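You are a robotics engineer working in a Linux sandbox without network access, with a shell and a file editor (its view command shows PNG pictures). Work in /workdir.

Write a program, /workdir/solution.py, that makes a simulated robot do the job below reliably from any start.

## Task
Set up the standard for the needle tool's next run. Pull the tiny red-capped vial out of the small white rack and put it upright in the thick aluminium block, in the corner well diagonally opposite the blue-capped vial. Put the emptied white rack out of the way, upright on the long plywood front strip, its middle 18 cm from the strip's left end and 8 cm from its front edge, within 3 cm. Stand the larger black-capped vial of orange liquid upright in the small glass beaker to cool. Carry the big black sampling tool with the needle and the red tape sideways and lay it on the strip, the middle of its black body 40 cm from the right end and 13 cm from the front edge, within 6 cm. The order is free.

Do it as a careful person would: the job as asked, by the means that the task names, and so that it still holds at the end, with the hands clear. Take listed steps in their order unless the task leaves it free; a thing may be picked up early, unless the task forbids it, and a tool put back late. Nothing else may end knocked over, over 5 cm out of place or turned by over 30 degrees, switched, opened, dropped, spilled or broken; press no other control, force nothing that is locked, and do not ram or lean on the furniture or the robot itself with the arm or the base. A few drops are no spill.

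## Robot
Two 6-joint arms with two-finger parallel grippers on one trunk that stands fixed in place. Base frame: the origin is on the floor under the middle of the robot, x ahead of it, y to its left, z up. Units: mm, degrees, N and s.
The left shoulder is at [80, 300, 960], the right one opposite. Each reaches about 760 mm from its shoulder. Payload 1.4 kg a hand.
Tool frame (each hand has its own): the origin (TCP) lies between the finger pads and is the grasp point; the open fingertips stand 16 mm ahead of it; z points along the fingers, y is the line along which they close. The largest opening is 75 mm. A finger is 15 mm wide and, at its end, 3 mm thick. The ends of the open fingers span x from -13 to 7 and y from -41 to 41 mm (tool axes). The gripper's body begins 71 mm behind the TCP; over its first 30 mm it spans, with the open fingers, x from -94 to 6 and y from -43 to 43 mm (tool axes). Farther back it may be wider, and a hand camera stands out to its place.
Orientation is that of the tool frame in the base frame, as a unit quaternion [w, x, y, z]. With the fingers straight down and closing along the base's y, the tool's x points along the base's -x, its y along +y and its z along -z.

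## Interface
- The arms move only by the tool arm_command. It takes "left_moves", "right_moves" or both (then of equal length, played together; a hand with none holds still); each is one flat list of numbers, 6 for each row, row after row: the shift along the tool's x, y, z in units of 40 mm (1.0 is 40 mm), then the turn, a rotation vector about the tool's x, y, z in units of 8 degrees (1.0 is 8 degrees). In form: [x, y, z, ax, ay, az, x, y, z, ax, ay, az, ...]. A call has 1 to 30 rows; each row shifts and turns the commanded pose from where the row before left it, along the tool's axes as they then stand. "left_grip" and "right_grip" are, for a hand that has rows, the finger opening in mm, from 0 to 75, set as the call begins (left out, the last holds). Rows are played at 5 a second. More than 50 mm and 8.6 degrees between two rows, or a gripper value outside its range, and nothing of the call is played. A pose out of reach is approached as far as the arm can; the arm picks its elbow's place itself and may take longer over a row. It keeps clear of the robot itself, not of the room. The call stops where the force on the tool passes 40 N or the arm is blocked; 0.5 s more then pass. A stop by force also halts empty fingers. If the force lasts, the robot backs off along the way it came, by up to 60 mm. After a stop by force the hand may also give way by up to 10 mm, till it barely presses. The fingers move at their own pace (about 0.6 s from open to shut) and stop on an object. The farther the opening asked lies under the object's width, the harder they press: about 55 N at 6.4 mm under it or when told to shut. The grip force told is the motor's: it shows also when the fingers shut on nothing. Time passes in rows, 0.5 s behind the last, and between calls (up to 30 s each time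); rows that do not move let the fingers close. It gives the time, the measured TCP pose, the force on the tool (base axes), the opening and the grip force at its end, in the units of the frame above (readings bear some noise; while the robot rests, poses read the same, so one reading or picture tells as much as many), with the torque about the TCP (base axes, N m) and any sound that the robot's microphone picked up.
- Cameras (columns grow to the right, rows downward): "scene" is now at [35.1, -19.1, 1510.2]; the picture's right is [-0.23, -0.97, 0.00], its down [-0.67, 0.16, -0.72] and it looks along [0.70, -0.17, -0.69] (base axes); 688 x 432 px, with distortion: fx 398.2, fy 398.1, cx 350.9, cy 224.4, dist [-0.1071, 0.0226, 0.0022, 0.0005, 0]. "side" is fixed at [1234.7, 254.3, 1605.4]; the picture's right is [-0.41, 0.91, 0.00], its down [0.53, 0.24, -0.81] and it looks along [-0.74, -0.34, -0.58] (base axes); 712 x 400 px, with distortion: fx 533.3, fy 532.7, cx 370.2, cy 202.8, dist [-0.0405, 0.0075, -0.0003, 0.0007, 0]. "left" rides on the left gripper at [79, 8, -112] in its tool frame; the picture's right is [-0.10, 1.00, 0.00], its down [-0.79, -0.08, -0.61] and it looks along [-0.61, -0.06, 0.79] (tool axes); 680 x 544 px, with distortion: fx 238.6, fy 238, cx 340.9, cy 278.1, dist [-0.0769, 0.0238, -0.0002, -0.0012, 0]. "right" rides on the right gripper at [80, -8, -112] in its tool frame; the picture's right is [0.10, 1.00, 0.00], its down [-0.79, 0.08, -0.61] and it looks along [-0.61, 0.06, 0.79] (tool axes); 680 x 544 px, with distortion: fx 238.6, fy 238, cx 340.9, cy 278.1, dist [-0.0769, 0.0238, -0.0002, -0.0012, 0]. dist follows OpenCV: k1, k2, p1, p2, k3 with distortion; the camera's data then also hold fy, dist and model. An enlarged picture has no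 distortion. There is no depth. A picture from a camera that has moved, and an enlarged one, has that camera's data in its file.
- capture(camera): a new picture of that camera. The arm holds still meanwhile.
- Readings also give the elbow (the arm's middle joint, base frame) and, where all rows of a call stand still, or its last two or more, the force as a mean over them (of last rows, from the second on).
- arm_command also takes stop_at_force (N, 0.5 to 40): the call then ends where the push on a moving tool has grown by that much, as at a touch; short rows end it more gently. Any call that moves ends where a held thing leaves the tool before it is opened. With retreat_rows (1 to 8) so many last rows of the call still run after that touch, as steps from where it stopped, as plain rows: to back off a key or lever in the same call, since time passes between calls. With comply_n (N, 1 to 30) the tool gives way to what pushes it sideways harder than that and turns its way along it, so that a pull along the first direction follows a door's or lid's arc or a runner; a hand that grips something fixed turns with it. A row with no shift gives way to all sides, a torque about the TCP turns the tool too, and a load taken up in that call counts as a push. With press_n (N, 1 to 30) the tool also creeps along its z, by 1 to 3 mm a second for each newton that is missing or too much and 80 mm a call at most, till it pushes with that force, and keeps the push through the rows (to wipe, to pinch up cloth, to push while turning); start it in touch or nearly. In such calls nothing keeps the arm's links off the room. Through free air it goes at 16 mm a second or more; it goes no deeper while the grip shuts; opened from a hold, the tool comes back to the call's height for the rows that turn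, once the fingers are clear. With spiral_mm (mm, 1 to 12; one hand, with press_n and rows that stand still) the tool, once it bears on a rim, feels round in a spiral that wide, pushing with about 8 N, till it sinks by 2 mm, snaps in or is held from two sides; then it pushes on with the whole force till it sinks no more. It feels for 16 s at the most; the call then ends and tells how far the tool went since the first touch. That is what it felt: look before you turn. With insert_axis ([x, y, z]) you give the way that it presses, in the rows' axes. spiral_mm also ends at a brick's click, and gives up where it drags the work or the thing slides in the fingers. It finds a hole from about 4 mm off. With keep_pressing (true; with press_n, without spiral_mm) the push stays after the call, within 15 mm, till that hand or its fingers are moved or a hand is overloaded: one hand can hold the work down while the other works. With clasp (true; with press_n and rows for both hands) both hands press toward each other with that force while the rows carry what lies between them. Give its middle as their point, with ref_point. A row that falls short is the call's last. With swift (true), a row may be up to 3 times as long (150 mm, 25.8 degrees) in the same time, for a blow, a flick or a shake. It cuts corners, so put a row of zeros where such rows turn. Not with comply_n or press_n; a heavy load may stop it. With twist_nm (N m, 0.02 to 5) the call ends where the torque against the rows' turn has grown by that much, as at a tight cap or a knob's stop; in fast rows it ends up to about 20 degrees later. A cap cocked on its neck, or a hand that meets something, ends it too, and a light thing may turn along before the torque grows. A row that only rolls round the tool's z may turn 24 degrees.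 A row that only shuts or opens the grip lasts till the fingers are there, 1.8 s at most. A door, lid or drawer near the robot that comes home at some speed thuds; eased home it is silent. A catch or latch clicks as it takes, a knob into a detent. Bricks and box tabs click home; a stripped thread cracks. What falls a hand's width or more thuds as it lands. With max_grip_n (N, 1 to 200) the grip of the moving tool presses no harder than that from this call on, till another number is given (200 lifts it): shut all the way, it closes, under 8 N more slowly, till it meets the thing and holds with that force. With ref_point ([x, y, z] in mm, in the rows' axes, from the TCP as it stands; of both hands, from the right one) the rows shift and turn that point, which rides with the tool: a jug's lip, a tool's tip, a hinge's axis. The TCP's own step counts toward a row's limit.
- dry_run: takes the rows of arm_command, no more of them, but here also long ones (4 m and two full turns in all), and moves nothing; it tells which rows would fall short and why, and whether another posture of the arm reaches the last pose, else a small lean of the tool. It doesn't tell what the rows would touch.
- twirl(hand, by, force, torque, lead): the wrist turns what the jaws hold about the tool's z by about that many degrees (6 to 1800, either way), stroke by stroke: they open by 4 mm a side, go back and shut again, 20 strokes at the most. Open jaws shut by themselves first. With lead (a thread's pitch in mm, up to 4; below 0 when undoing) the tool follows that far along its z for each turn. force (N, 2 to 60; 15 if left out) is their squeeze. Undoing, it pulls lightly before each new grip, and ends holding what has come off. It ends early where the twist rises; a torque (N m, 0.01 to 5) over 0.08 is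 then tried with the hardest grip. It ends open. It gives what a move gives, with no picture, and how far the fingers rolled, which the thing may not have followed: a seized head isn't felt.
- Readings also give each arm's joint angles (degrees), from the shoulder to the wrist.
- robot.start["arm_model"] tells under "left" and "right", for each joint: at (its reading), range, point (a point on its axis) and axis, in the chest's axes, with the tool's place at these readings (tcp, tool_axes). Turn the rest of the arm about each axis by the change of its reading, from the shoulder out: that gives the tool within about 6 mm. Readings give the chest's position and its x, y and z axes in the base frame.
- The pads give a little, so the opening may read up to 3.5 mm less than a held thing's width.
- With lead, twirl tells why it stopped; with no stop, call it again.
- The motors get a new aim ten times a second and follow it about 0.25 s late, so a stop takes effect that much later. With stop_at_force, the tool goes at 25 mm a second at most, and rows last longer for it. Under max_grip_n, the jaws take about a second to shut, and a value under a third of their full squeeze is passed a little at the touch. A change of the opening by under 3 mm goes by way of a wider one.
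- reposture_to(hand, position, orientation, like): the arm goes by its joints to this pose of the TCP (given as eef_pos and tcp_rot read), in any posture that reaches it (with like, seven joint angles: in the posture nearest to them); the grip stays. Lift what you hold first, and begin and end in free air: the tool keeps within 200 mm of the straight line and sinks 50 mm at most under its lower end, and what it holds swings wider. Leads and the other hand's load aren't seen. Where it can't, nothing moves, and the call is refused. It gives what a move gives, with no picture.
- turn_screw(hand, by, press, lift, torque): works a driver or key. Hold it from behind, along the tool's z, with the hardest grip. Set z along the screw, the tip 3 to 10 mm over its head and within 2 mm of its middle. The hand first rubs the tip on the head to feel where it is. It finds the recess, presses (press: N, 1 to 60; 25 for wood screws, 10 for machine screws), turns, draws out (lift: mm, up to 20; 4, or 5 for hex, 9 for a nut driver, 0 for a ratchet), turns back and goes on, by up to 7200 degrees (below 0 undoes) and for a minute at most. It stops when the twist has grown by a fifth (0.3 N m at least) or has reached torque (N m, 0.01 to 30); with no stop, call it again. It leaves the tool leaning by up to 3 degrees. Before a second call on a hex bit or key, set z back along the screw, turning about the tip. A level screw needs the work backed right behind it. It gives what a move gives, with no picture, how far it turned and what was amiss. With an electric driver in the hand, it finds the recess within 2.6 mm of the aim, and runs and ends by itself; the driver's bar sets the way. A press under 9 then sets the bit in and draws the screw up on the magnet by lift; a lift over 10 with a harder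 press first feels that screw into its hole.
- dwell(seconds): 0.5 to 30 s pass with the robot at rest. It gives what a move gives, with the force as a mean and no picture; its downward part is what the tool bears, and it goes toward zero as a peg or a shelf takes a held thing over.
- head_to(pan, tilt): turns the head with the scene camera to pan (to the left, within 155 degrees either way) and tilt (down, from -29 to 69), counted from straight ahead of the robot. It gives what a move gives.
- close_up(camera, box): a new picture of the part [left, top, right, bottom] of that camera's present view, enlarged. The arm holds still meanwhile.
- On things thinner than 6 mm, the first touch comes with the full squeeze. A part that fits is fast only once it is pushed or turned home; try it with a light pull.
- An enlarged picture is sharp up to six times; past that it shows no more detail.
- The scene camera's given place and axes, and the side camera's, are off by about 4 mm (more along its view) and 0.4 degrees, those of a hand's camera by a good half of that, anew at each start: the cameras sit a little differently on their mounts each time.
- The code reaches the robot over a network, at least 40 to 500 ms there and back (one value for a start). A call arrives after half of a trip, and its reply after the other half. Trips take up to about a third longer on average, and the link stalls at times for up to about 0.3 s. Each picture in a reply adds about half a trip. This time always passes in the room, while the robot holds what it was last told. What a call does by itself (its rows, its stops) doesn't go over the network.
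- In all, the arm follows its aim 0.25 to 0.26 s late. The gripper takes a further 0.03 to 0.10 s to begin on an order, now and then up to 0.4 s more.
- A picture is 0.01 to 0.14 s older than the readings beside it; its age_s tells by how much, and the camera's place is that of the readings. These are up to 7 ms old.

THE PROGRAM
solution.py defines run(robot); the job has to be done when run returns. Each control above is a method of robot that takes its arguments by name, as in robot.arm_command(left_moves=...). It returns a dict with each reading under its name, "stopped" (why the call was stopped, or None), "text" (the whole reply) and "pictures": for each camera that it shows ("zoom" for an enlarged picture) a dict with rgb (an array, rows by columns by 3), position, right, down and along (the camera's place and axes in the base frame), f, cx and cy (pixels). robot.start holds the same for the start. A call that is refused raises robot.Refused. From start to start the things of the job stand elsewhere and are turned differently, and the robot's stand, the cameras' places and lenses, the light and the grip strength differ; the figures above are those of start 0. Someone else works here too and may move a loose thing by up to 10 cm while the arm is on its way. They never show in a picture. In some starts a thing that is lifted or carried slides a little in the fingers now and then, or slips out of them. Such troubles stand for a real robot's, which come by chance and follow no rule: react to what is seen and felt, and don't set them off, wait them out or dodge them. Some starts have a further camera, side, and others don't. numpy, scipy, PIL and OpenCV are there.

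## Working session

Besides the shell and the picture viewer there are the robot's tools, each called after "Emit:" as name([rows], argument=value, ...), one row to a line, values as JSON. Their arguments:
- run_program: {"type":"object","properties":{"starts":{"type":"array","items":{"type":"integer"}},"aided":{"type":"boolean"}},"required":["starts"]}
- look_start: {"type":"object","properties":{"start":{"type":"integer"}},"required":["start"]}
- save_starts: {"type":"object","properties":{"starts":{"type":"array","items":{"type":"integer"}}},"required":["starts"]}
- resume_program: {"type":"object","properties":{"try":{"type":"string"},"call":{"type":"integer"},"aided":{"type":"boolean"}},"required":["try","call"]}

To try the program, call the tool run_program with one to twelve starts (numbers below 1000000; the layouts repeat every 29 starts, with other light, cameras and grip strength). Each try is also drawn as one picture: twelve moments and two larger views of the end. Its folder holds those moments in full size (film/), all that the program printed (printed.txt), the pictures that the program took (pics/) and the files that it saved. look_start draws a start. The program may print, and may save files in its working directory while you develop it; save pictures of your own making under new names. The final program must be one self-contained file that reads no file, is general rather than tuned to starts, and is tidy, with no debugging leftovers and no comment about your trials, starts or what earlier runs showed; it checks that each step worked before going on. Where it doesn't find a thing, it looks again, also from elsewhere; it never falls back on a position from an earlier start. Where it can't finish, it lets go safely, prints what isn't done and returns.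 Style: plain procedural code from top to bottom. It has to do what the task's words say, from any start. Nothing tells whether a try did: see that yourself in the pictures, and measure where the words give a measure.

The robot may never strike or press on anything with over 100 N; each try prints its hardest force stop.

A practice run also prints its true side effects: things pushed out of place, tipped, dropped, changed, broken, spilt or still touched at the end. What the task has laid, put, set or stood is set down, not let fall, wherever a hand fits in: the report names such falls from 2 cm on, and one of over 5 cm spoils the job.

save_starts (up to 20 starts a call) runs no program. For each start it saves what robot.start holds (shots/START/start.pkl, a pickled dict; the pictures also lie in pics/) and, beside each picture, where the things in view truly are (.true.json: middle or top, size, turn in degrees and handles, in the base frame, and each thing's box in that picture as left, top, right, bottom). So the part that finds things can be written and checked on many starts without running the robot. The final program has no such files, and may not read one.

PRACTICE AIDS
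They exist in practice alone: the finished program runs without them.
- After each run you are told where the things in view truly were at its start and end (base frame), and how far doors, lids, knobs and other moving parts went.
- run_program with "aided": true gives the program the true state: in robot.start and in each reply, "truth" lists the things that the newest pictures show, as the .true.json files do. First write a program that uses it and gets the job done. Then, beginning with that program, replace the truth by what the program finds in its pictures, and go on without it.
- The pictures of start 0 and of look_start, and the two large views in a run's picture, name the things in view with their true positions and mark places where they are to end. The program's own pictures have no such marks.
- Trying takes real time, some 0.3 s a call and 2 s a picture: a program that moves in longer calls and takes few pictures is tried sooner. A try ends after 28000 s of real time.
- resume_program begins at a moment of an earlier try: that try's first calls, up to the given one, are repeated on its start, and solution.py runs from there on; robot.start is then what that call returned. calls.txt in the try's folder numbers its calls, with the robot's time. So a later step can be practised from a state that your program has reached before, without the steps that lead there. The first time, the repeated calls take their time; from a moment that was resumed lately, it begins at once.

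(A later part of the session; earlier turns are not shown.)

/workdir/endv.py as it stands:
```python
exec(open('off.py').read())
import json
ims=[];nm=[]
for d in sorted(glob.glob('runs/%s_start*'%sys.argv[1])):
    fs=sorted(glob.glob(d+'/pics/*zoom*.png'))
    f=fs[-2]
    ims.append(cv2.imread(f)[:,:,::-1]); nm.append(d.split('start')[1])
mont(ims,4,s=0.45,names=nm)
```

Emit:
run_program(starts=[125,126,127,128,129,130,131,132,133,134,135,136])

```text
start 125: the program ran to its end; ended at 350 s after 168 calls; force stops 0; side effects: none; picture: runs/044_start125/film.png
truly, at the start (base frame, mm): red-capped standard vial middle [569.0, 438.0, 926.0], turned -90.0 degrees; front right well of the vial block top [573.0, 95.0, 926.0], turned -90.0 degrees; reaction vial middle [480.0, 220.0, 942.0], turned -90.0 degrees; small beaker middle [506.0, 163.0, 944.0], turned -91.0 degrees; white vial rack middle [605.0, 420.0, 915.0], turned -90.0 degrees; plywood front strip top [571.0, -85.0, 907.0], turned -90.0 degrees; needle sampling tool middle [637.0, -151.0, 948.0], turned -4.0 degrees; syringe plunger middle [589.0, -96.0, 931.0], slid to 0.0 (shut 0.0, open 30.0); vial cap middle [569.0, 438.0, 942.0], turned -90.0 degrees; solvent vial middle [625.0, -93.0, 961.0], turned -4.0 degrees; lab wipe cloth middle [603.0, 748.0, 872.0]; solvent vial cap middle [626.0, -87.0, 961.0], turned -4.0 degrees; solvent vial middle [678.0, -97.0, 961.0], turned -4.0 degrees; reaction vial cap middle [480.0, 220.0, 975.0], turned -90.0 degrees
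truly, at the end (base frame, mm): red-capped standard vial middle [573.0, 95.0, 942.0], turned -78.0 degrees; front right well of the vial block top [573.0, 95.0, 926.0], turned -90.0 degrees; reaction vial middle [506.0, 163.0, 946.0], turned -54.0 degrees; small beaker middle [506.0, 163.0, 944.0], turned -91.0 degrees; white vial rack middle [523.0, 370.0, 915.0], turned -90.0 degrees; plywood front strip top [571.0, -85.0, 907.0], turned -90.0 degrees; needle sampling tool middle [545.0, -344.0, 948.0], turned 0.0 degrees; syringe plunger middle [493.0, -293.0, 931.0], slid to 0.0 (shut 0.0, open 30.0); solvent vial middle [529.0, -288.0, 961.0], turned 0.0 degrees; solvent vial cap middle [529.0, -281.0, 961.0], turned 0.0 degrees
truly, parts that move: syringe plunger slides from 0 (shut) to 30 (open) mm: 0 at the start, 0 to 0 on the way, 0 at the end; chromatograph power switch turns from -12 (shut) to 12 (open) degrees: 12 at the start, 12 to 12 on the way, 12 at the end; heat knob turns from 0 (shut) to 270 (open) degrees: 0 at the start, 0 to 0 on the way, 0 at the end; purge key slides from 0 (shut) to 2 (open) mm: -0 at the start, -0 to -0 on the way, -0 at the end
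All is done.

start 126: the program ran to its end; ended at 367 s after 159 calls; force stops 0; side effects: none; picture: runs/044_start126/film.png
truly, at the start (base frame, mm): red-capped standard vial middle [672.0, 336.0, 926.0], turned -90.0 degrees; front right well of the vial block top [623.0, 95.0, 926.0], turned -90.0 degrees; reaction vial middle [530.0, 220.0, 942.0], turned -90.0 degrees; small beaker middle [545.0, 69.0, 944.0], turned 163.0 degrees; white vial rack middle [708.0, 318.0, 915.0], turned -90.0 degrees; plywood front strip top [621.0, -85.0, 907.0], turned -90.0 degrees; needle sampling tool middle [615.0, -228.0, 948.0], turned -15.0 degrees; reaction vial cap middle [530.0, 220.0, 975.0], turned -90.0 degrees; syringe plunger middle [577.0, -165.0, 931.0], slid to 0.0 (shut 0.0, open 30.0); solvent vial middle [613.0, -169.0, 961.0], turned -15.0 degrees; vial cap middle [672.0, 336.0, 942.0], turned -90.0 degrees; solvent vial cap middle [615.0, -163.0, 961.0], turned -15.0 degrees; solvent vial middle [665.0, -182.0, 961.0], turned -15.0 degrees; aluminum vial block middle [650.0, 140.0, 927.0], turned -90.0 degrees; sample vial middle [677.0, 185.0, 942.0], turned -90.0 degrees; vial cap middle [677.0, 185.0, 958.0], turned -90.0 degrees
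truly, at the end (base frame, mm): front right well of the vial block top [623.0, 95.0, 926.0], turned -90.0 degrees; reaction vial middle [546.0, 67.0, 946.0], turned -106.0 degrees; small beaker middle [545.0, 69.0, 944.0], turned 163.0 degrees; white vial rack middle [569.0, 364.0, 915.0], turned -90.0 degrees; plywood front strip top [621.0, -85.0, 907.0], turned -90.0 degrees; needle sampling tool middle [598.0, -346.0, 948.0], turned -1.0 degrees
truly, parts that move: syringe plunger slides from 0 (shut) to 30 (open) mm: 0 at the start, 0 to 0 on the way, 0 at the end; heat knob turns from 0 (shut) to 270 (open) degrees: 0 at the start, 0 to 0 on the way, 0 at the end; hotplate power switch turns from -12 (shut) to 12 (open) degrees: 12 at the start, 12 to 12 on the way, 12 at the end; stir knob turns from 0 (shut) to 270 (open) degrees: 0 at the start, 0 to 0 on the way, 0 at the end; chromatograph power switch turns from -12 (shut) to 12 (open) degrees: 12 at the start, 12 to 12 on the way, 12 at the end
All is done.

start 127: the program ran to its end; ended at 377 s after 170 calls; force stops 0; side effects: none; picture: runs/044_start127/film.png
truly, at the start (base frame, mm): red-capped standard vial middle [625.0, 289.0, 926.0], turned -90.0 degrees; front right well of the vial block top [573.0, 95.0, 926.0], turned -90.0 degrees; reaction vial middle [480.0, 220.0, 942.0], turned -90.0 degrees; small beaker middle [567.0, 29.0, 944.0], turned -86.0 degrees; white vial rack middle [661.0, 271.0, 915.0], turned -90.0 degrees; plywood front strip top [571.0, -85.0, 907.0], turned -90.0 degrees; needle sampling tool middle [599.0, -238.0, 948.0], turned 162.0 degrees; reaction vial cap middle [480.0, 220.0, 975.0], turned -90.0 degrees; solvent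 vial cap middle [544.0, -286.0, 961.0], turned 162.0 degrees; solvent vial middle [546.0, -280.0, 961.0], turned 162.0 degrees; solvent vial cap middle [595.0, -303.0, 961.0], turned 162.0 degrees; solvent vial middle [597.0, -297.0, 961.0], turned 162.0 degrees; vial cap middle [625.0, 289.0, 942.0], turned -90.0 degrees; syringe plunger middle [632.0, -303.0, 931.0], slid to 0.0 (shut 0.0, open 30.0); aluminum vial block middle [600.0, 140.0, 927.0], turned -90.0 degrees; sample vial middle [627.0, 185.0, 942.0], turned -90.0 degrees
truly, at the end (base frame, mm): red-capped standard vial middle [573.0, 95.0, 942.0], turned -159.0 degrees; front right well of the vial block top [573.0, 95.0, 926.0], turned -90.0 degrees; reaction vial middle [568.0, 27.0, 946.0], turned -106.0 degrees; small beaker middle [567.0, 29.0, 944.0], turned -85.0 degrees; white vial rack middle [521.0, 371.0, 915.0], turned -90.0 degrees; plywood front strip top [571.0, -85.0, 907.0], turned -90.0 degrees; needle sampling tool middle [590.0, -302.0, 948.0], turned 180.0 degrees; solvent vial cap middle [552.0, -365.0, 961.0], turned -180.0 degrees; solvent vial middle [552.0, -358.0, 961.0], turned -180.0 degrees; solvent vial cap middle [606.0, -364.0, 961.0], turned -180.0 degrees; solvent vial middle [606.0, -358.0, 961.0], turned -180.0 degrees
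truly, parts that move: syringe plunger slides from 0 (shut) to 30 (open) mm: 0 at the start, 0 to 0 on the way, 0 at the end; hotplate power switch turns from -12 (shut) to 12 (open) degrees: 12 at the start, 12 to 12 on the way, 12 at the end; heat knob turns from 0 (shut) to 270 (open) degrees: 0 at the start, 0 to 0 on the way, 0 at the end; stir knob turns from 0 (shut) to 270 (open) degrees: 0 at the start, 0 to 0 on the way, 0 at the end
All is done.

start 128: the program ran to its end; ended at 319 s after 161 calls; force stops 0; side effects: none; picture: runs/044_start128/film.png
truly, at the start (base frame, mm): red-capped standard vial middle [511.0, 279.0, 926.0], turned -90.0 degrees; front right well of the vial block top [623.0, 45.0, 926.0], turned -90.0 degrees; reaction vial middle [530.0, 170.0, 942.0], turned -90.0 degrees; small beaker middle [519.0, -12.0, 944.0], turned 176.0 degrees; white vial rack middle [547.0, 261.0, 915.0], turned -90.0 degrees; plywood front strip top [621.0, -135.0, 907.0], turned -90.0 degrees; needle sampling tool middle [631.0, -273.0, 948.0], turned -11.0 degrees; syringe plunger middle [589.0, -213.0, 931.0], slid to 0.0 (shut 0.0, open 30.0); solvent vial middle [625.0, -214.0, 961.0], turned -11.0 degrees; solvent vial cap middle [627.0, -208.0, 961.0], turned -11.0 degrees; solvent vial middle [677.0, -224.0, 961.0], turned -11.0 degrees; solvent vial cap middle [679.0, -218.0, 961.0], turned -11.0 degrees; vial cap middle [511.0, 279.0, 942.0], turned -90.0 degrees; lab wipe cloth middle [653.0, 698.0, 872.0]
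truly, at the end (base frame, mm): red-capped standard vial middle [623.0, 45.0, 942.0], turned -111.0 degrees; front right well of the vial block top [623.0, 45.0, 926.0], turned -90.0 degrees; reaction vial middle [524.0, -16.0, 946.0], turned -109.0 degrees; small beaker middle [519.0, -12.0, 944.0], turned 176.0 degrees; white vial rack middle [570.0, 319.0, 915.0], turned -89.0 degrees; plywood front strip top [621.0, -135.0, 907.0], turned -90.0 degrees; needle sampling tool middle [598.0, -404.0, 948.0], turned 0.0 degrees; syringe plunger middle [546.0, -352.0, 931.0], slid to 0.0 (shut 0.0, open 30.0); solvent vial middle [582.0, -348.0, 961.0], turned 0.0 degrees
truly, parts that move: syringe plunger slides from 0 (shut) to 30 (open) mm: 0 at the start, 0 to 0 on the way, 0 at the end
All is done.

start 129: the program ran to its end; ended at 326 s after 162 calls; force stops 0; side effects: none; picture: runs/044_start129/film.png
truly, at the start (base frame, mm): red-capped standard vial middle [675.0, 229.0, 926.0], turned -90.0 degrees; front right well of the vial block top [623.0, 45.0, 926.0], turned -90.0 degrees; reaction vial middle [530.0, 170.0, 942.0], turned -90.0 degrees; small beaker middle [522.0, 86.0, 944.0], turned -178.0 degrees; white vial rack middle [711.0, 211.0, 915.0], turned -90.0 degrees; plywood front strip top [621.0, -135.0, 907.0], turned -90.0 degrees; needle sampling tool middle [646.0, -307.0, 948.0], turned -4.0 degrees; reaction vial cap middle [530.0, 170.0, 975.0], turned -90.0 degrees; syringe plunger middle [597.0, -252.0, 931.0], slid to 0.0 (shut 0.0, open 30.0); solvent vial middle [634.0, -249.0, 961.0], turned -4.0 degrees; solvent vial cap middle [634.0, -243.0, 961.0], turned -4.0 degrees; solvent vial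 middle [687.0, -253.0, 961.0], turned -4.0 degrees; solvent vial cap middle [687.0, -247.0, 961.0], turned -4.0 degrees; sample vial middle [677.0, 135.0, 942.0], turned -90.0 degrees; aluminum vial block middle [650.0, 90.0, 927.0], turned -90.0 degrees; vial cap middle [677.0, 135.0, 958.0], turned -90.0 degrees
truly, at the end (base frame, mm): red-capped standard vial middle [624.0, 44.0, 942.0], turned -128.0 degrees; front right well of the vial block top [623.0, 45.0, 926.0], turned -90.0 degrees; reaction vial middle [524.0, 84.0, 946.0], turned -99.0 degrees; small beaker middle [522.0, 86.0, 944.0], turned -178.0 degrees; white vial rack middle [569.0, 323.0, 915.0], turned -90.0 degrees; plywood front strip top [621.0, -135.0, 907.0], turned -90.0 degrees; needle sampling tool middle [594.0, -405.0, 948.0], turned -1.0 degrees; syringe plunger middle [542.0, -353.0, 931.0], slid to 0.0 (shut 0.0, open 30.0); solvent vial middle [578.0, -348.0, 961.0], turned -1.0 degrees
truly, parts that move: syringe plunger slides from 0 (shut) to 30 (open) mm: 0 at the start, 0 to 0 on the way, 0 at the end; hotplate power switch turns from -12 (shut) to 12 (open) degrees: 12 at the start, 12 to 12 on the way, 12 at the end; heat knob turns from 0 (shut) to 270 (open) degrees: 0 at the start, 0 to 0 on the way, 0 at the end; stir knob turns from 0 (shut) to 270 (open) degrees: 0 at the start, 0 to 0 on the way, 0 at the end
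All is done.

start 130: the program ran to its end; ended at 455 s after 185 calls; force stops 0; side effects: none; picture: runs/044_start130/film.png
truly, at the start (base frame, mm): red-capped standard vial middle [617.0, 426.0, 926.0], turned -90.0 degrees; front right well of the vial block top [673.0, 95.0, 926.0], turned -90.0 degrees; reaction vial middle [580.0, 220.0, 942.0], turned -90.0 degrees; small beaker middle [584.0, 111.0, 944.0], turned -66.0 degrees; white vial rack middle [653.0, 408.0, 915.0], turned -90.0 degrees; plywood front strip top [671.0, -85.0, 907.0], turned -90.0 degrees; needle sampling tool middle [683.0, -182.0, 948.0], turned -11.0 degrees; syringe plunger middle [642.0, -121.0, 931.0], slid to 0.0 (shut 0.0, open 30.0); solvent vial middle [678.0, -123.0, 961.0], turned -11.0 degrees; solvent vial cap middle [679.0, -117.0, 961.0], turned -11.0 degrees; solvent vial middle [730.0, -133.0, 961.0], turned -11.0 degrees; vial cap middle [617.0, 426.0, 942.0], turned -90.0 degrees; solvent vial cap middle [731.0, -127.0, 961.0], turned -11.0 degrees
truly, at the end (base frame, mm): red-capped standard vial middle [674.0, 94.0, 942.0], turned -139.0 degrees; front right well of the vial block top [673.0, 95.0, 926.0], turned -90.0 degrees; reaction vial middle [587.0, 109.0, 946.0], turned -101.0 degrees; small beaker middle [584.0, 111.0, 944.0], turned -66.0 degrees; white vial rack middle [618.0, 375.0, 915.0], turned -90.0 degrees; plywood front strip top [671.0, -85.0, 907.0], turned -90.0 degrees; needle sampling tool middle [649.0, -356.0, 948.0], turned 0.0 degrees
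truly, parts that move: syringe plunger slides from 0 (shut) to 30 (open) mm: 0 at the start, 0 to 0 on the way, -0 at the end; hotplate power switch turns from -12 (shut) to 12 (open) degrees: 12 at the start, 12 to 12 on the way, 12 at the end; heat knob turns from 0 (shut) to 270 (open) degrees: 0 at the start, 0 to 0 on the way, 0 at the end
All is done.

start 131: the program ran to its end; ended at 401 s after 189 calls; force stops 0; side effects: none; picture: runs/044_start131/film.png
truly, at the start (base frame, mm): red-capped standard vial middle [644.0, 380.0, 926.0], turned -90.0 degrees; front right well of the vial block top [673.0, 45.0, 926.0], turned -90.0 degrees; reaction vial middle [580.0, 170.0, 942.0], turned -90.0 degrees; small beaker middle [569.0, 57.0, 944.0], turned -33.0 degrees; white vial rack middle [680.0, 362.0, 915.0], turned -90.0 degrees; plywood front strip top [671.0, -135.0, 907.0], turned -90.0 degrees; needle sampling tool middle [707.0, -237.0, 948.0], turned 19.0 degrees; syringe plunger middle [641.0, -205.0, 931.0], slid to 0.0 (shut 0.0, open 30.0); solvent vial middle [673.0, -189.0, 961.0], turned 19.0 degrees; solvent vial cap middle [671.0, -183.0, 961.0], turned 19.0 degrees; solvent vial middle [724.0, -172.0, 961.0], turned 19.0 degrees; solvent vial cap middle [722.0, -166.0, 961.0], turned 19.0 degrees; vial cap middle [644.0, 380.0, 942.0], turned -90.0 degrees; lab wipe cloth middle [703.0, 698.0, 872.0]
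truly, at the end (base frame, mm): front right well of the vial block top [673.0, 45.0, 926.0], turned -90.0 degrees; reaction vial middle [570.0, 52.0, 946.0], turned -102.0 degrees; small beaker middle [569.0, 57.0, 944.0], turned -33.0 degrees; white vial rack middle [620.0, 318.0, 915.0], turned -90.0 degrees; plywood front strip top [671.0, -135.0, 907.0], turned -90.0 degrees; needle sampling tool middle [652.0, -390.0, 948.0], turned 0.0 degrees
truly, parts that move: syringe plunger slides from 0 (shut) to 30 (open) mm: 0 at the start, 0 to 0 on the way, 0 at the end; hotplate power switch turns from -12 (shut) to 12 (open) degrees: 12 at the start, 12 to 12 on the way, 12 at the end; chromatograph power switch turns from -12 (shut) to 12 (open) degrees: 12 at the start, 12 to 12 on the way, 12 at the end; heat knob turns from 0 (shut) to 270 (open) degrees: 0 at the start, 0 to 0 on the way, 0 at the end
All is done.

start 132: the program ran to its end; ended at 352 s after 163 calls; force stops 0; side effects: none; picture: runs/044_start132/film.png
truly, at the start (base frame, mm): red-capped standard vial middle [550.0, 406.0, 926.0], turned -90.0 degrees; front right well of the vial block top [573.0, 95.0, 926.0], turned -90.0 degrees; reaction vial middle [480.0, 220.0, 942.0], turned -90.0 degrees; small beaker middle [470.0, 47.0, 944.0], turned 126.0 degrees; white vial rack middle [586.0, 388.0, 915.0], turned -90.0 degrees; plywood front strip top [571.0, -85.0, 907.0], turned -90.0 degrees; needle sampling tool middle [560.0, -200.0, 948.0], turned 180.0 degrees; solvent vial cap middle [523.0, -263.0, 961.0], turned 180.0 degrees; solvent vial middle [523.0, -257.0, 961.0], turned 180.0 degrees; solvent vial cap middle [576.0, -263.0, 961.0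], turned 180.0 degrees; solvent vial middle [576.0, -257.0, 961.0], turned 180.0 degrees; syringe plunger middle [612.0, -252.0, 931.0], slid to 0.0 (shut 0.0, open 30.0); vial cap middle [550.0, 406.0, 942.0], turned -90.0 degrees; lab wipe cloth middle [603.0, 748.0, 872.0]; reaction vial cap middle [480.0, 220.0, 975.0], turned -90.0 degrees
truly, at the end (base frame, mm): front right well of the vial block top [573.0, 95.0, 926.0], turned -90.0 degrees; reaction vial middle [480.0, 42.0, 946.0], turned -111.0 degrees; small beaker middle [470.0, 47.0, 944.0], turned 126.0 degrees; white vial rack middle [520.0, 370.0, 915.0], turned -91.0 degrees; plywood front strip top [571.0, -85.0, 907.0], turned -90.0 degrees; needle sampling tool middle [588.0, -288.0, 948.0], turned -179.0 degrees; solvent vial cap middle [551.0, -352.0, 961.0], turned -179.0 degrees; solvent vial middle [551.0, -345.0, 961.0], turned -179.0 degrees; solvent vial cap middle [604.0, -351.0, 961.0], turned -179.0 degrees
truly, parts that move: syringe plunger slides from 0 (shut) to 30 (open) mm: 0 at the start, 0 to 0 on the way, 0 at the end; hotplate power switch turns from -12 (shut) to 12 (open) degrees: 12 at the start, 12 to 12 on the way, 12 at the end; heat knob turns from 0 (shut) to 270 (open) degrees: 0 at the start, 0 to 0 on the way, 0 at the end; stir knob turns from 0 (shut) to 270 (open) degrees: 0 at the start, 0 to 0 on the way, 0 at the end; chromatograph power switch turns from -12 (shut) to 12 (open) degrees: 12 at the start, 12 to 12 on the way, 12 at the end
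All is done.

start 133: the program ran to its end; ended at 328 s after 158 calls; force stops 0; side effects: none; picture: runs/044_start133/film.png
truly, at the start (base frame, mm): red-capped standard vial middle [665.0, 335.0, 926.0], turned -90.0 degrees; front right well of the vial block top [623.0, 95.0, 926.0], turned -90.0 degrees; reaction vial middle [530.0, 220.0, 942.0], turned -90.0 degrees; small beaker middle [548.0, 70.0, 944.0], turned 146.0 degrees; white vial rack middle [701.0, 317.0, 915.0], turned -90.0 degrees; needle sampling tool middle [584.0, -189.0, 948.0], turned -1.0 degrees; syringe plunger middle [532.0, -137.0, 931.0], slid to 0.0 (shut 0.0, open 30.0); solvent vial middle [568.0, -132.0, 961.0], turned -1.0 degrees; solvent vial cap middle [568.0, -126.0, 961.0], turned -1.0 degrees; solvent vial middle [621.0, -133.0, 961.0], turned -1.0 degrees; solvent vial cap middle [621.0, -126.0, 961.0], turned -1.0 degrees; lab wipe cloth middle [653.0, 748.0, 872.0]; reaction vial cap middle [530.0, 220.0, 975.0], turned -90.0 degrees
truly, at the end (base frame, mm): front right well of the vial block top [623.0, 95.0, 926.0], turned -90.0 degrees; reaction vial middle [549.0, 66.0, 946.0], turned -105.0 degrees; small beaker middle [548.0, 70.0, 944.0], turned 146.0 degrees; white vial rack middle [578.0, 371.0, 915.0], turned -90.0 degrees; plywood front strip top [621.0, -85.0, 907.0], turned -90.0 degrees; needle sampling tool middle [596.0, -343.0, 948.0], turned 0.0 degrees
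truly, parts that move: syringe plunger slides from 0 (shut) to 30 (open) mm: 0 at the start, 0 to 0 on the way, 0 at the end; heat knob turns from 0 (shut) to 270 (open) degrees: 0 at the start, 0 to 0 on the way, 0 at the end; hotplate power switch turns from -12 (shut) to 12 (open) degrees: 12 at the start, 12 to 12 on the way, 12 at the end; stir knob turns from 0 (shut) to 270 (open) degrees: 0 at the start, 0 to 0 on the way, 0 at the end; chromatograph power switch turns from -12 (shut) to 12 (open) degrees: 12 at the start, 12 to 12 on the way, 12 at the end
All is done.

start 134: the program ran to its end; ended at 402 s after 166 calls; force stops 0; side effects: none; picture: runs/044_start134/film.png
truly, at the start (base frame, mm): front right well of the vial block top [623.0, 145.0, 926.0], turned -90.0 degrees; reaction vial middle [530.0, 270.0, 942.0], turned -90.0 degrees; small beaker middle [532.0, 181.0, 944.0], turned 161.0 degrees; white vial rack middle [704.0, 309.0, 915.0], turned -90.0 degrees; plywood front strip top [621.0, -35.0, 907.0], turned -90.0 degrees; needle sampling tool middle [584.0, -115.0, 948.0], turned -179.0 degrees; reaction vial cap middle [530.0, 270.0, 975.0], turned -90.0 degrees; solvent vial cap middle [548.0, -178.0, 961.0], turned -179.0 degrees; aluminum vial block middle [650.0, 190.0, 927.0], turned -90.0 degrees; solvent vial middle [548.0, -172.0, 961.0], turned -179.0 degrees; solvent vial cap middle [601.0, -178.0, 961.0], turned -179.0 degrees; solvent vial middle [601.0, -171.0, 961.0], turned -179.0 degrees; syringe plunger middle [637.0, -166.0, 931.0], slid to 0.0 (shut 0.0, open 30.0)
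truly, at the end (base frame, mm): front right well of the vial block top [623.0, 145.0, 926.0], turned -90.0 degrees; reaction vial middle [537.0, 177.0, 946.0], turned -101.0 degrees; small beaker middle [532.0, 181.0, 944.0], turned 161.0 degrees; white vial rack middle [575.0, 421.0, 915.0], turned -90.0 degrees; plywood front strip top [621.0, -35.0, 907.0], turned -90.0 degrees; needle sampling tool middle [641.0, -238.0, 948.0], turned -180.0 degrees
truly, parts that move: syringe plunger slides from 0 (shut) to 30 (open) mm: 0 at the start, 0 to 0 on the way, 0 at the end; hotplate power switch turns from -12 (shut) to 12 (open) degrees: 12 at the start, 12 to 12 on the way, 12 at the end; heat knob turns from 0 (shut) to 270 (open) degrees: 0 at the start, 0 to 0 on the way, 0 at the end; stir knob turns from 0 (shut) to 270 (open) degrees: 0 at the start, 0 to 0 on the way, 0 at the end
All is done.

start 135: the program ran to its end; ended at 437 s after 197 calls; force stops 0; side effects: none; picture: runs/044_start135/film.png
truly, at the start (base frame, mm): red-capped standard vial middle [570.0, 461.0, 926.0], turned -90.0 degrees; front right well of the vial block top [623.0, 145.0, 926.0], turned -90.0 degrees; reaction vial middle [530.0, 270.0, 942.0], turned -90.0 degrees; small beaker middle [526.0, 153.0, 944.0], turned -70.0 degrees; white vial rack middle [606.0, 443.0, 915.0], turned -90.0 degrees; plywood front strip top [621.0, -35.0, 907.0], turned -90.0 degrees; needle sampling tool middle [624.0, -122.0, 948.0], turned 8.0 degrees; syringe plunger middle [565.0, -78.0, 931.0], slid to 0.0 (shut 0.0, open 30.0); solvent vial middle [600.0, -68.0, 961.0], turned 8.0 degrees; solvent vial cap middle [599.0, -62.0, 961.0], turned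 8.0 degrees; solvent vial middle [653.0, -61.0, 961.0], turned 8.0 degrees; vial cap middle [570.0, 461.0, 942.0], turned -90.0 degrees; solvent vial cap middle [652.0, -54.0, 961.0], turned 8.0 degrees; reaction vial cap middle [530.0, 270.0, 975.0], turned -90.0 degrees
truly, at the end (base frame, mm): red-capped standard vial middle [623.0, 145.0, 942.0], turned -137.0 degrees; front right well of the vial block top [623.0, 145.0, 926.0], turned -90.0 degrees; reaction vial middle [530.0, 151.0, 946.0], turned -104.0 degrees; small beaker middle [526.0, 152.0, 944.0], turned -69.0 degrees; white vial rack middle [570.0, 421.0, 915.0], turned -90.0 degrees; plywood front strip top [621.0, -35.0, 907.0], turned -90.0 degrees; needle sampling tool middle [594.0, -296.0, 948.0], turned 0.0 degrees
truly, parts that move: syringe plunger slides from 0 (shut) to 30 (open) mm: 0 at the start, 0 to 0 on the way, 0 at the end; hotplate power switch turns from -12 (shut) to 12 (open) degrees: 12 at the start, 12 to 12 on the way, 12 at the end; heat knob turns from 0 (shut) to 270 (open) degrees: 0 at the start, 0 to 0 on the way, 0 at the end
All is done.

start 136: the program ran to its end; ended at 324 s after 157 calls; force stops 0; side effects: none; picture: runs/044_start136/film.png
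truly, at the start (base frame, mm): red-capped standard vial middle [606.0, 371.0, 926.0], turned -90.0 degrees; front right well of the vial block top [573.0, 45.0, 926.0], turned -90.0 degrees; reaction vial middle [480.0, 170.0, 942.0], turned -90.0 degrees; small beaker middle [470.0, 31.0, 944.0], turned 86.0 degrees; white vial rack middle [642.0, 353.0, 915.0], turned -90.0 degrees; plywood front strip top [571.0, -135.0, 907.0], turned -90.0 degrees; needle sampling tool middle [593.0, -235.0, 948.0], turned 168.0 degrees; reaction vial cap middle [480.0, 170.0, 975.0], turned -90.0 degrees; solvent vial cap middle [544.0, -289.0, 961.0], turned 168.0 degrees; solvent vial middle [545.0, -282.0, 961.0], turned 168.0 degrees; solvent vial cap middle [595.0, -300.0, 961.0], turned 168.0 degrees; solvent vial middle [597.0, -294.0, 961.0], turned 168.0 degrees; vial cap middle [606.0, 371.0, 942.0], turned -90.0 degrees; syringe plunger middle [633.0, -297.0, 931.0], slid to 0.0 (shut 0.0, open 30.0); aluminum vial block middle [600.0, 90.0, 927.0], turned -90.0 degrees; sample vial middle [627.0, 135.0, 942.0], turned -90.0 degrees
truly, at the end (base frame, mm): red-capped standard vial middle [573.0, 45.0, 942.0], turned -124.0 degrees; front right well of the vial block top [573.0, 45.0, 926.0], turned -90.0 degrees; reaction vial middle [472.0, 26.0, 946.0], turned -106.0 degrees; small beaker middle [470.0, 31.0, 944.0], turned 86.0 degrees; white vial rack middle [528.0, 323.0, 915.0], turned -91.0 degrees; plywood front strip top [571.0, -135.0, 907.0], turned -90.0 degrees; needle sampling tool middle [587.0, -347.0, 948.0], turned 180.0 degrees; solvent vial cap middle [548.0, -410.0, 961.0], turned -180.0 degrees; solvent vial middle [548.0, -404.0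, 961.0], turned -180.0 degrees; solvent vial cap middle [601.0, -410.0, 961.0], turned 180.0 degrees; solvent vial middle [601.0, -404.0, 961.0], turned 180.0 degrees; lab wipe cloth middle [603.0, 698.0, 872.0]
truly, parts that move: syringe plunger slides from 0 (shut) to 30 (open) mm: 0 at the start, 0 to 0 on the way, 0 at the end; hotplate power switch turns from -12 (shut) to 12 (open) degrees: 12 at the start, 12 to 12 on the way, 12 at the end; heat knob turns from 0 (shut) to 270 (open) degrees: 0 at the start, 0 to 0 on the way, 0 at the end; chromatograph power switch turns from -12 (shut) to 12 (open) degrees: 12 at the start, 12 to 12 on the way, 12 at the end; purge key slides from 0 (shut) to 2 (open) mm: -0 at the start, -0 to -0 on the way, -0 at the end
All is done.
```

```bash
cd /workdir; python endv.py 044; python - <<'EOF'
import numpy as np
# start, strip, rack, tool, yaw, orange, beaker
R=[(125,(571,-85),(523,370),(545,-344),0),(126,(621,-85),(569,364),(598,-346),-1),(127,(571,-85),(521,371),(590,-302),180),
(128,(621,-135),(570,319),(598,-404),0),(129,(621,-135),(569,323),(594,-405),-1),(130,(671,-85),(618,375),(649,-356),0),
(131,(671,-135),(620,318),(652,-390),0),(132,(571,-85),(520,370),(588,-288),181),(133,(621,-85),(578,371),(596,-343),0),
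(134,(621,-35),(575,421),(641,-238),180),(135,(621,-35),(570,421),(594,-296),0),(136,(571,-135),(528,323),(587,-347),180)]
for s,st,r,t,y in R:
    st=np.array(st); a=np.radians(y); M=np.array([[np.cos(a),-np.sin(a)],[np.sin(a),np.cos(a)]])
    body=np.array(t)+M@np.array([20.2,22.6])
    print(s,'rack off %.0f'%np.linalg.norm(r-(st+[-51,455])),'tool off %.0f'%np.linalg.norm(body-(st+[-1,-245])))
EOF
grep -il -E "fall|fell|thud" runs/044_start*/*.txt
```

```text
125 rack off 3 tool off 10
126 rack off 6 tool off 6
127 rack off 1 tool off 5
128 rack off 1 tool off 2
129 rack off 3 tool off 6
130 rack off 5 tool off 3
131 rack off 2 tool off 13
132 rack off 0 tool off 19
133 rack off 8 tool off 10
134 rack off 5 tool off 19
135 rack off 1 tool off 9
136 rack off 9 tool off 11
```

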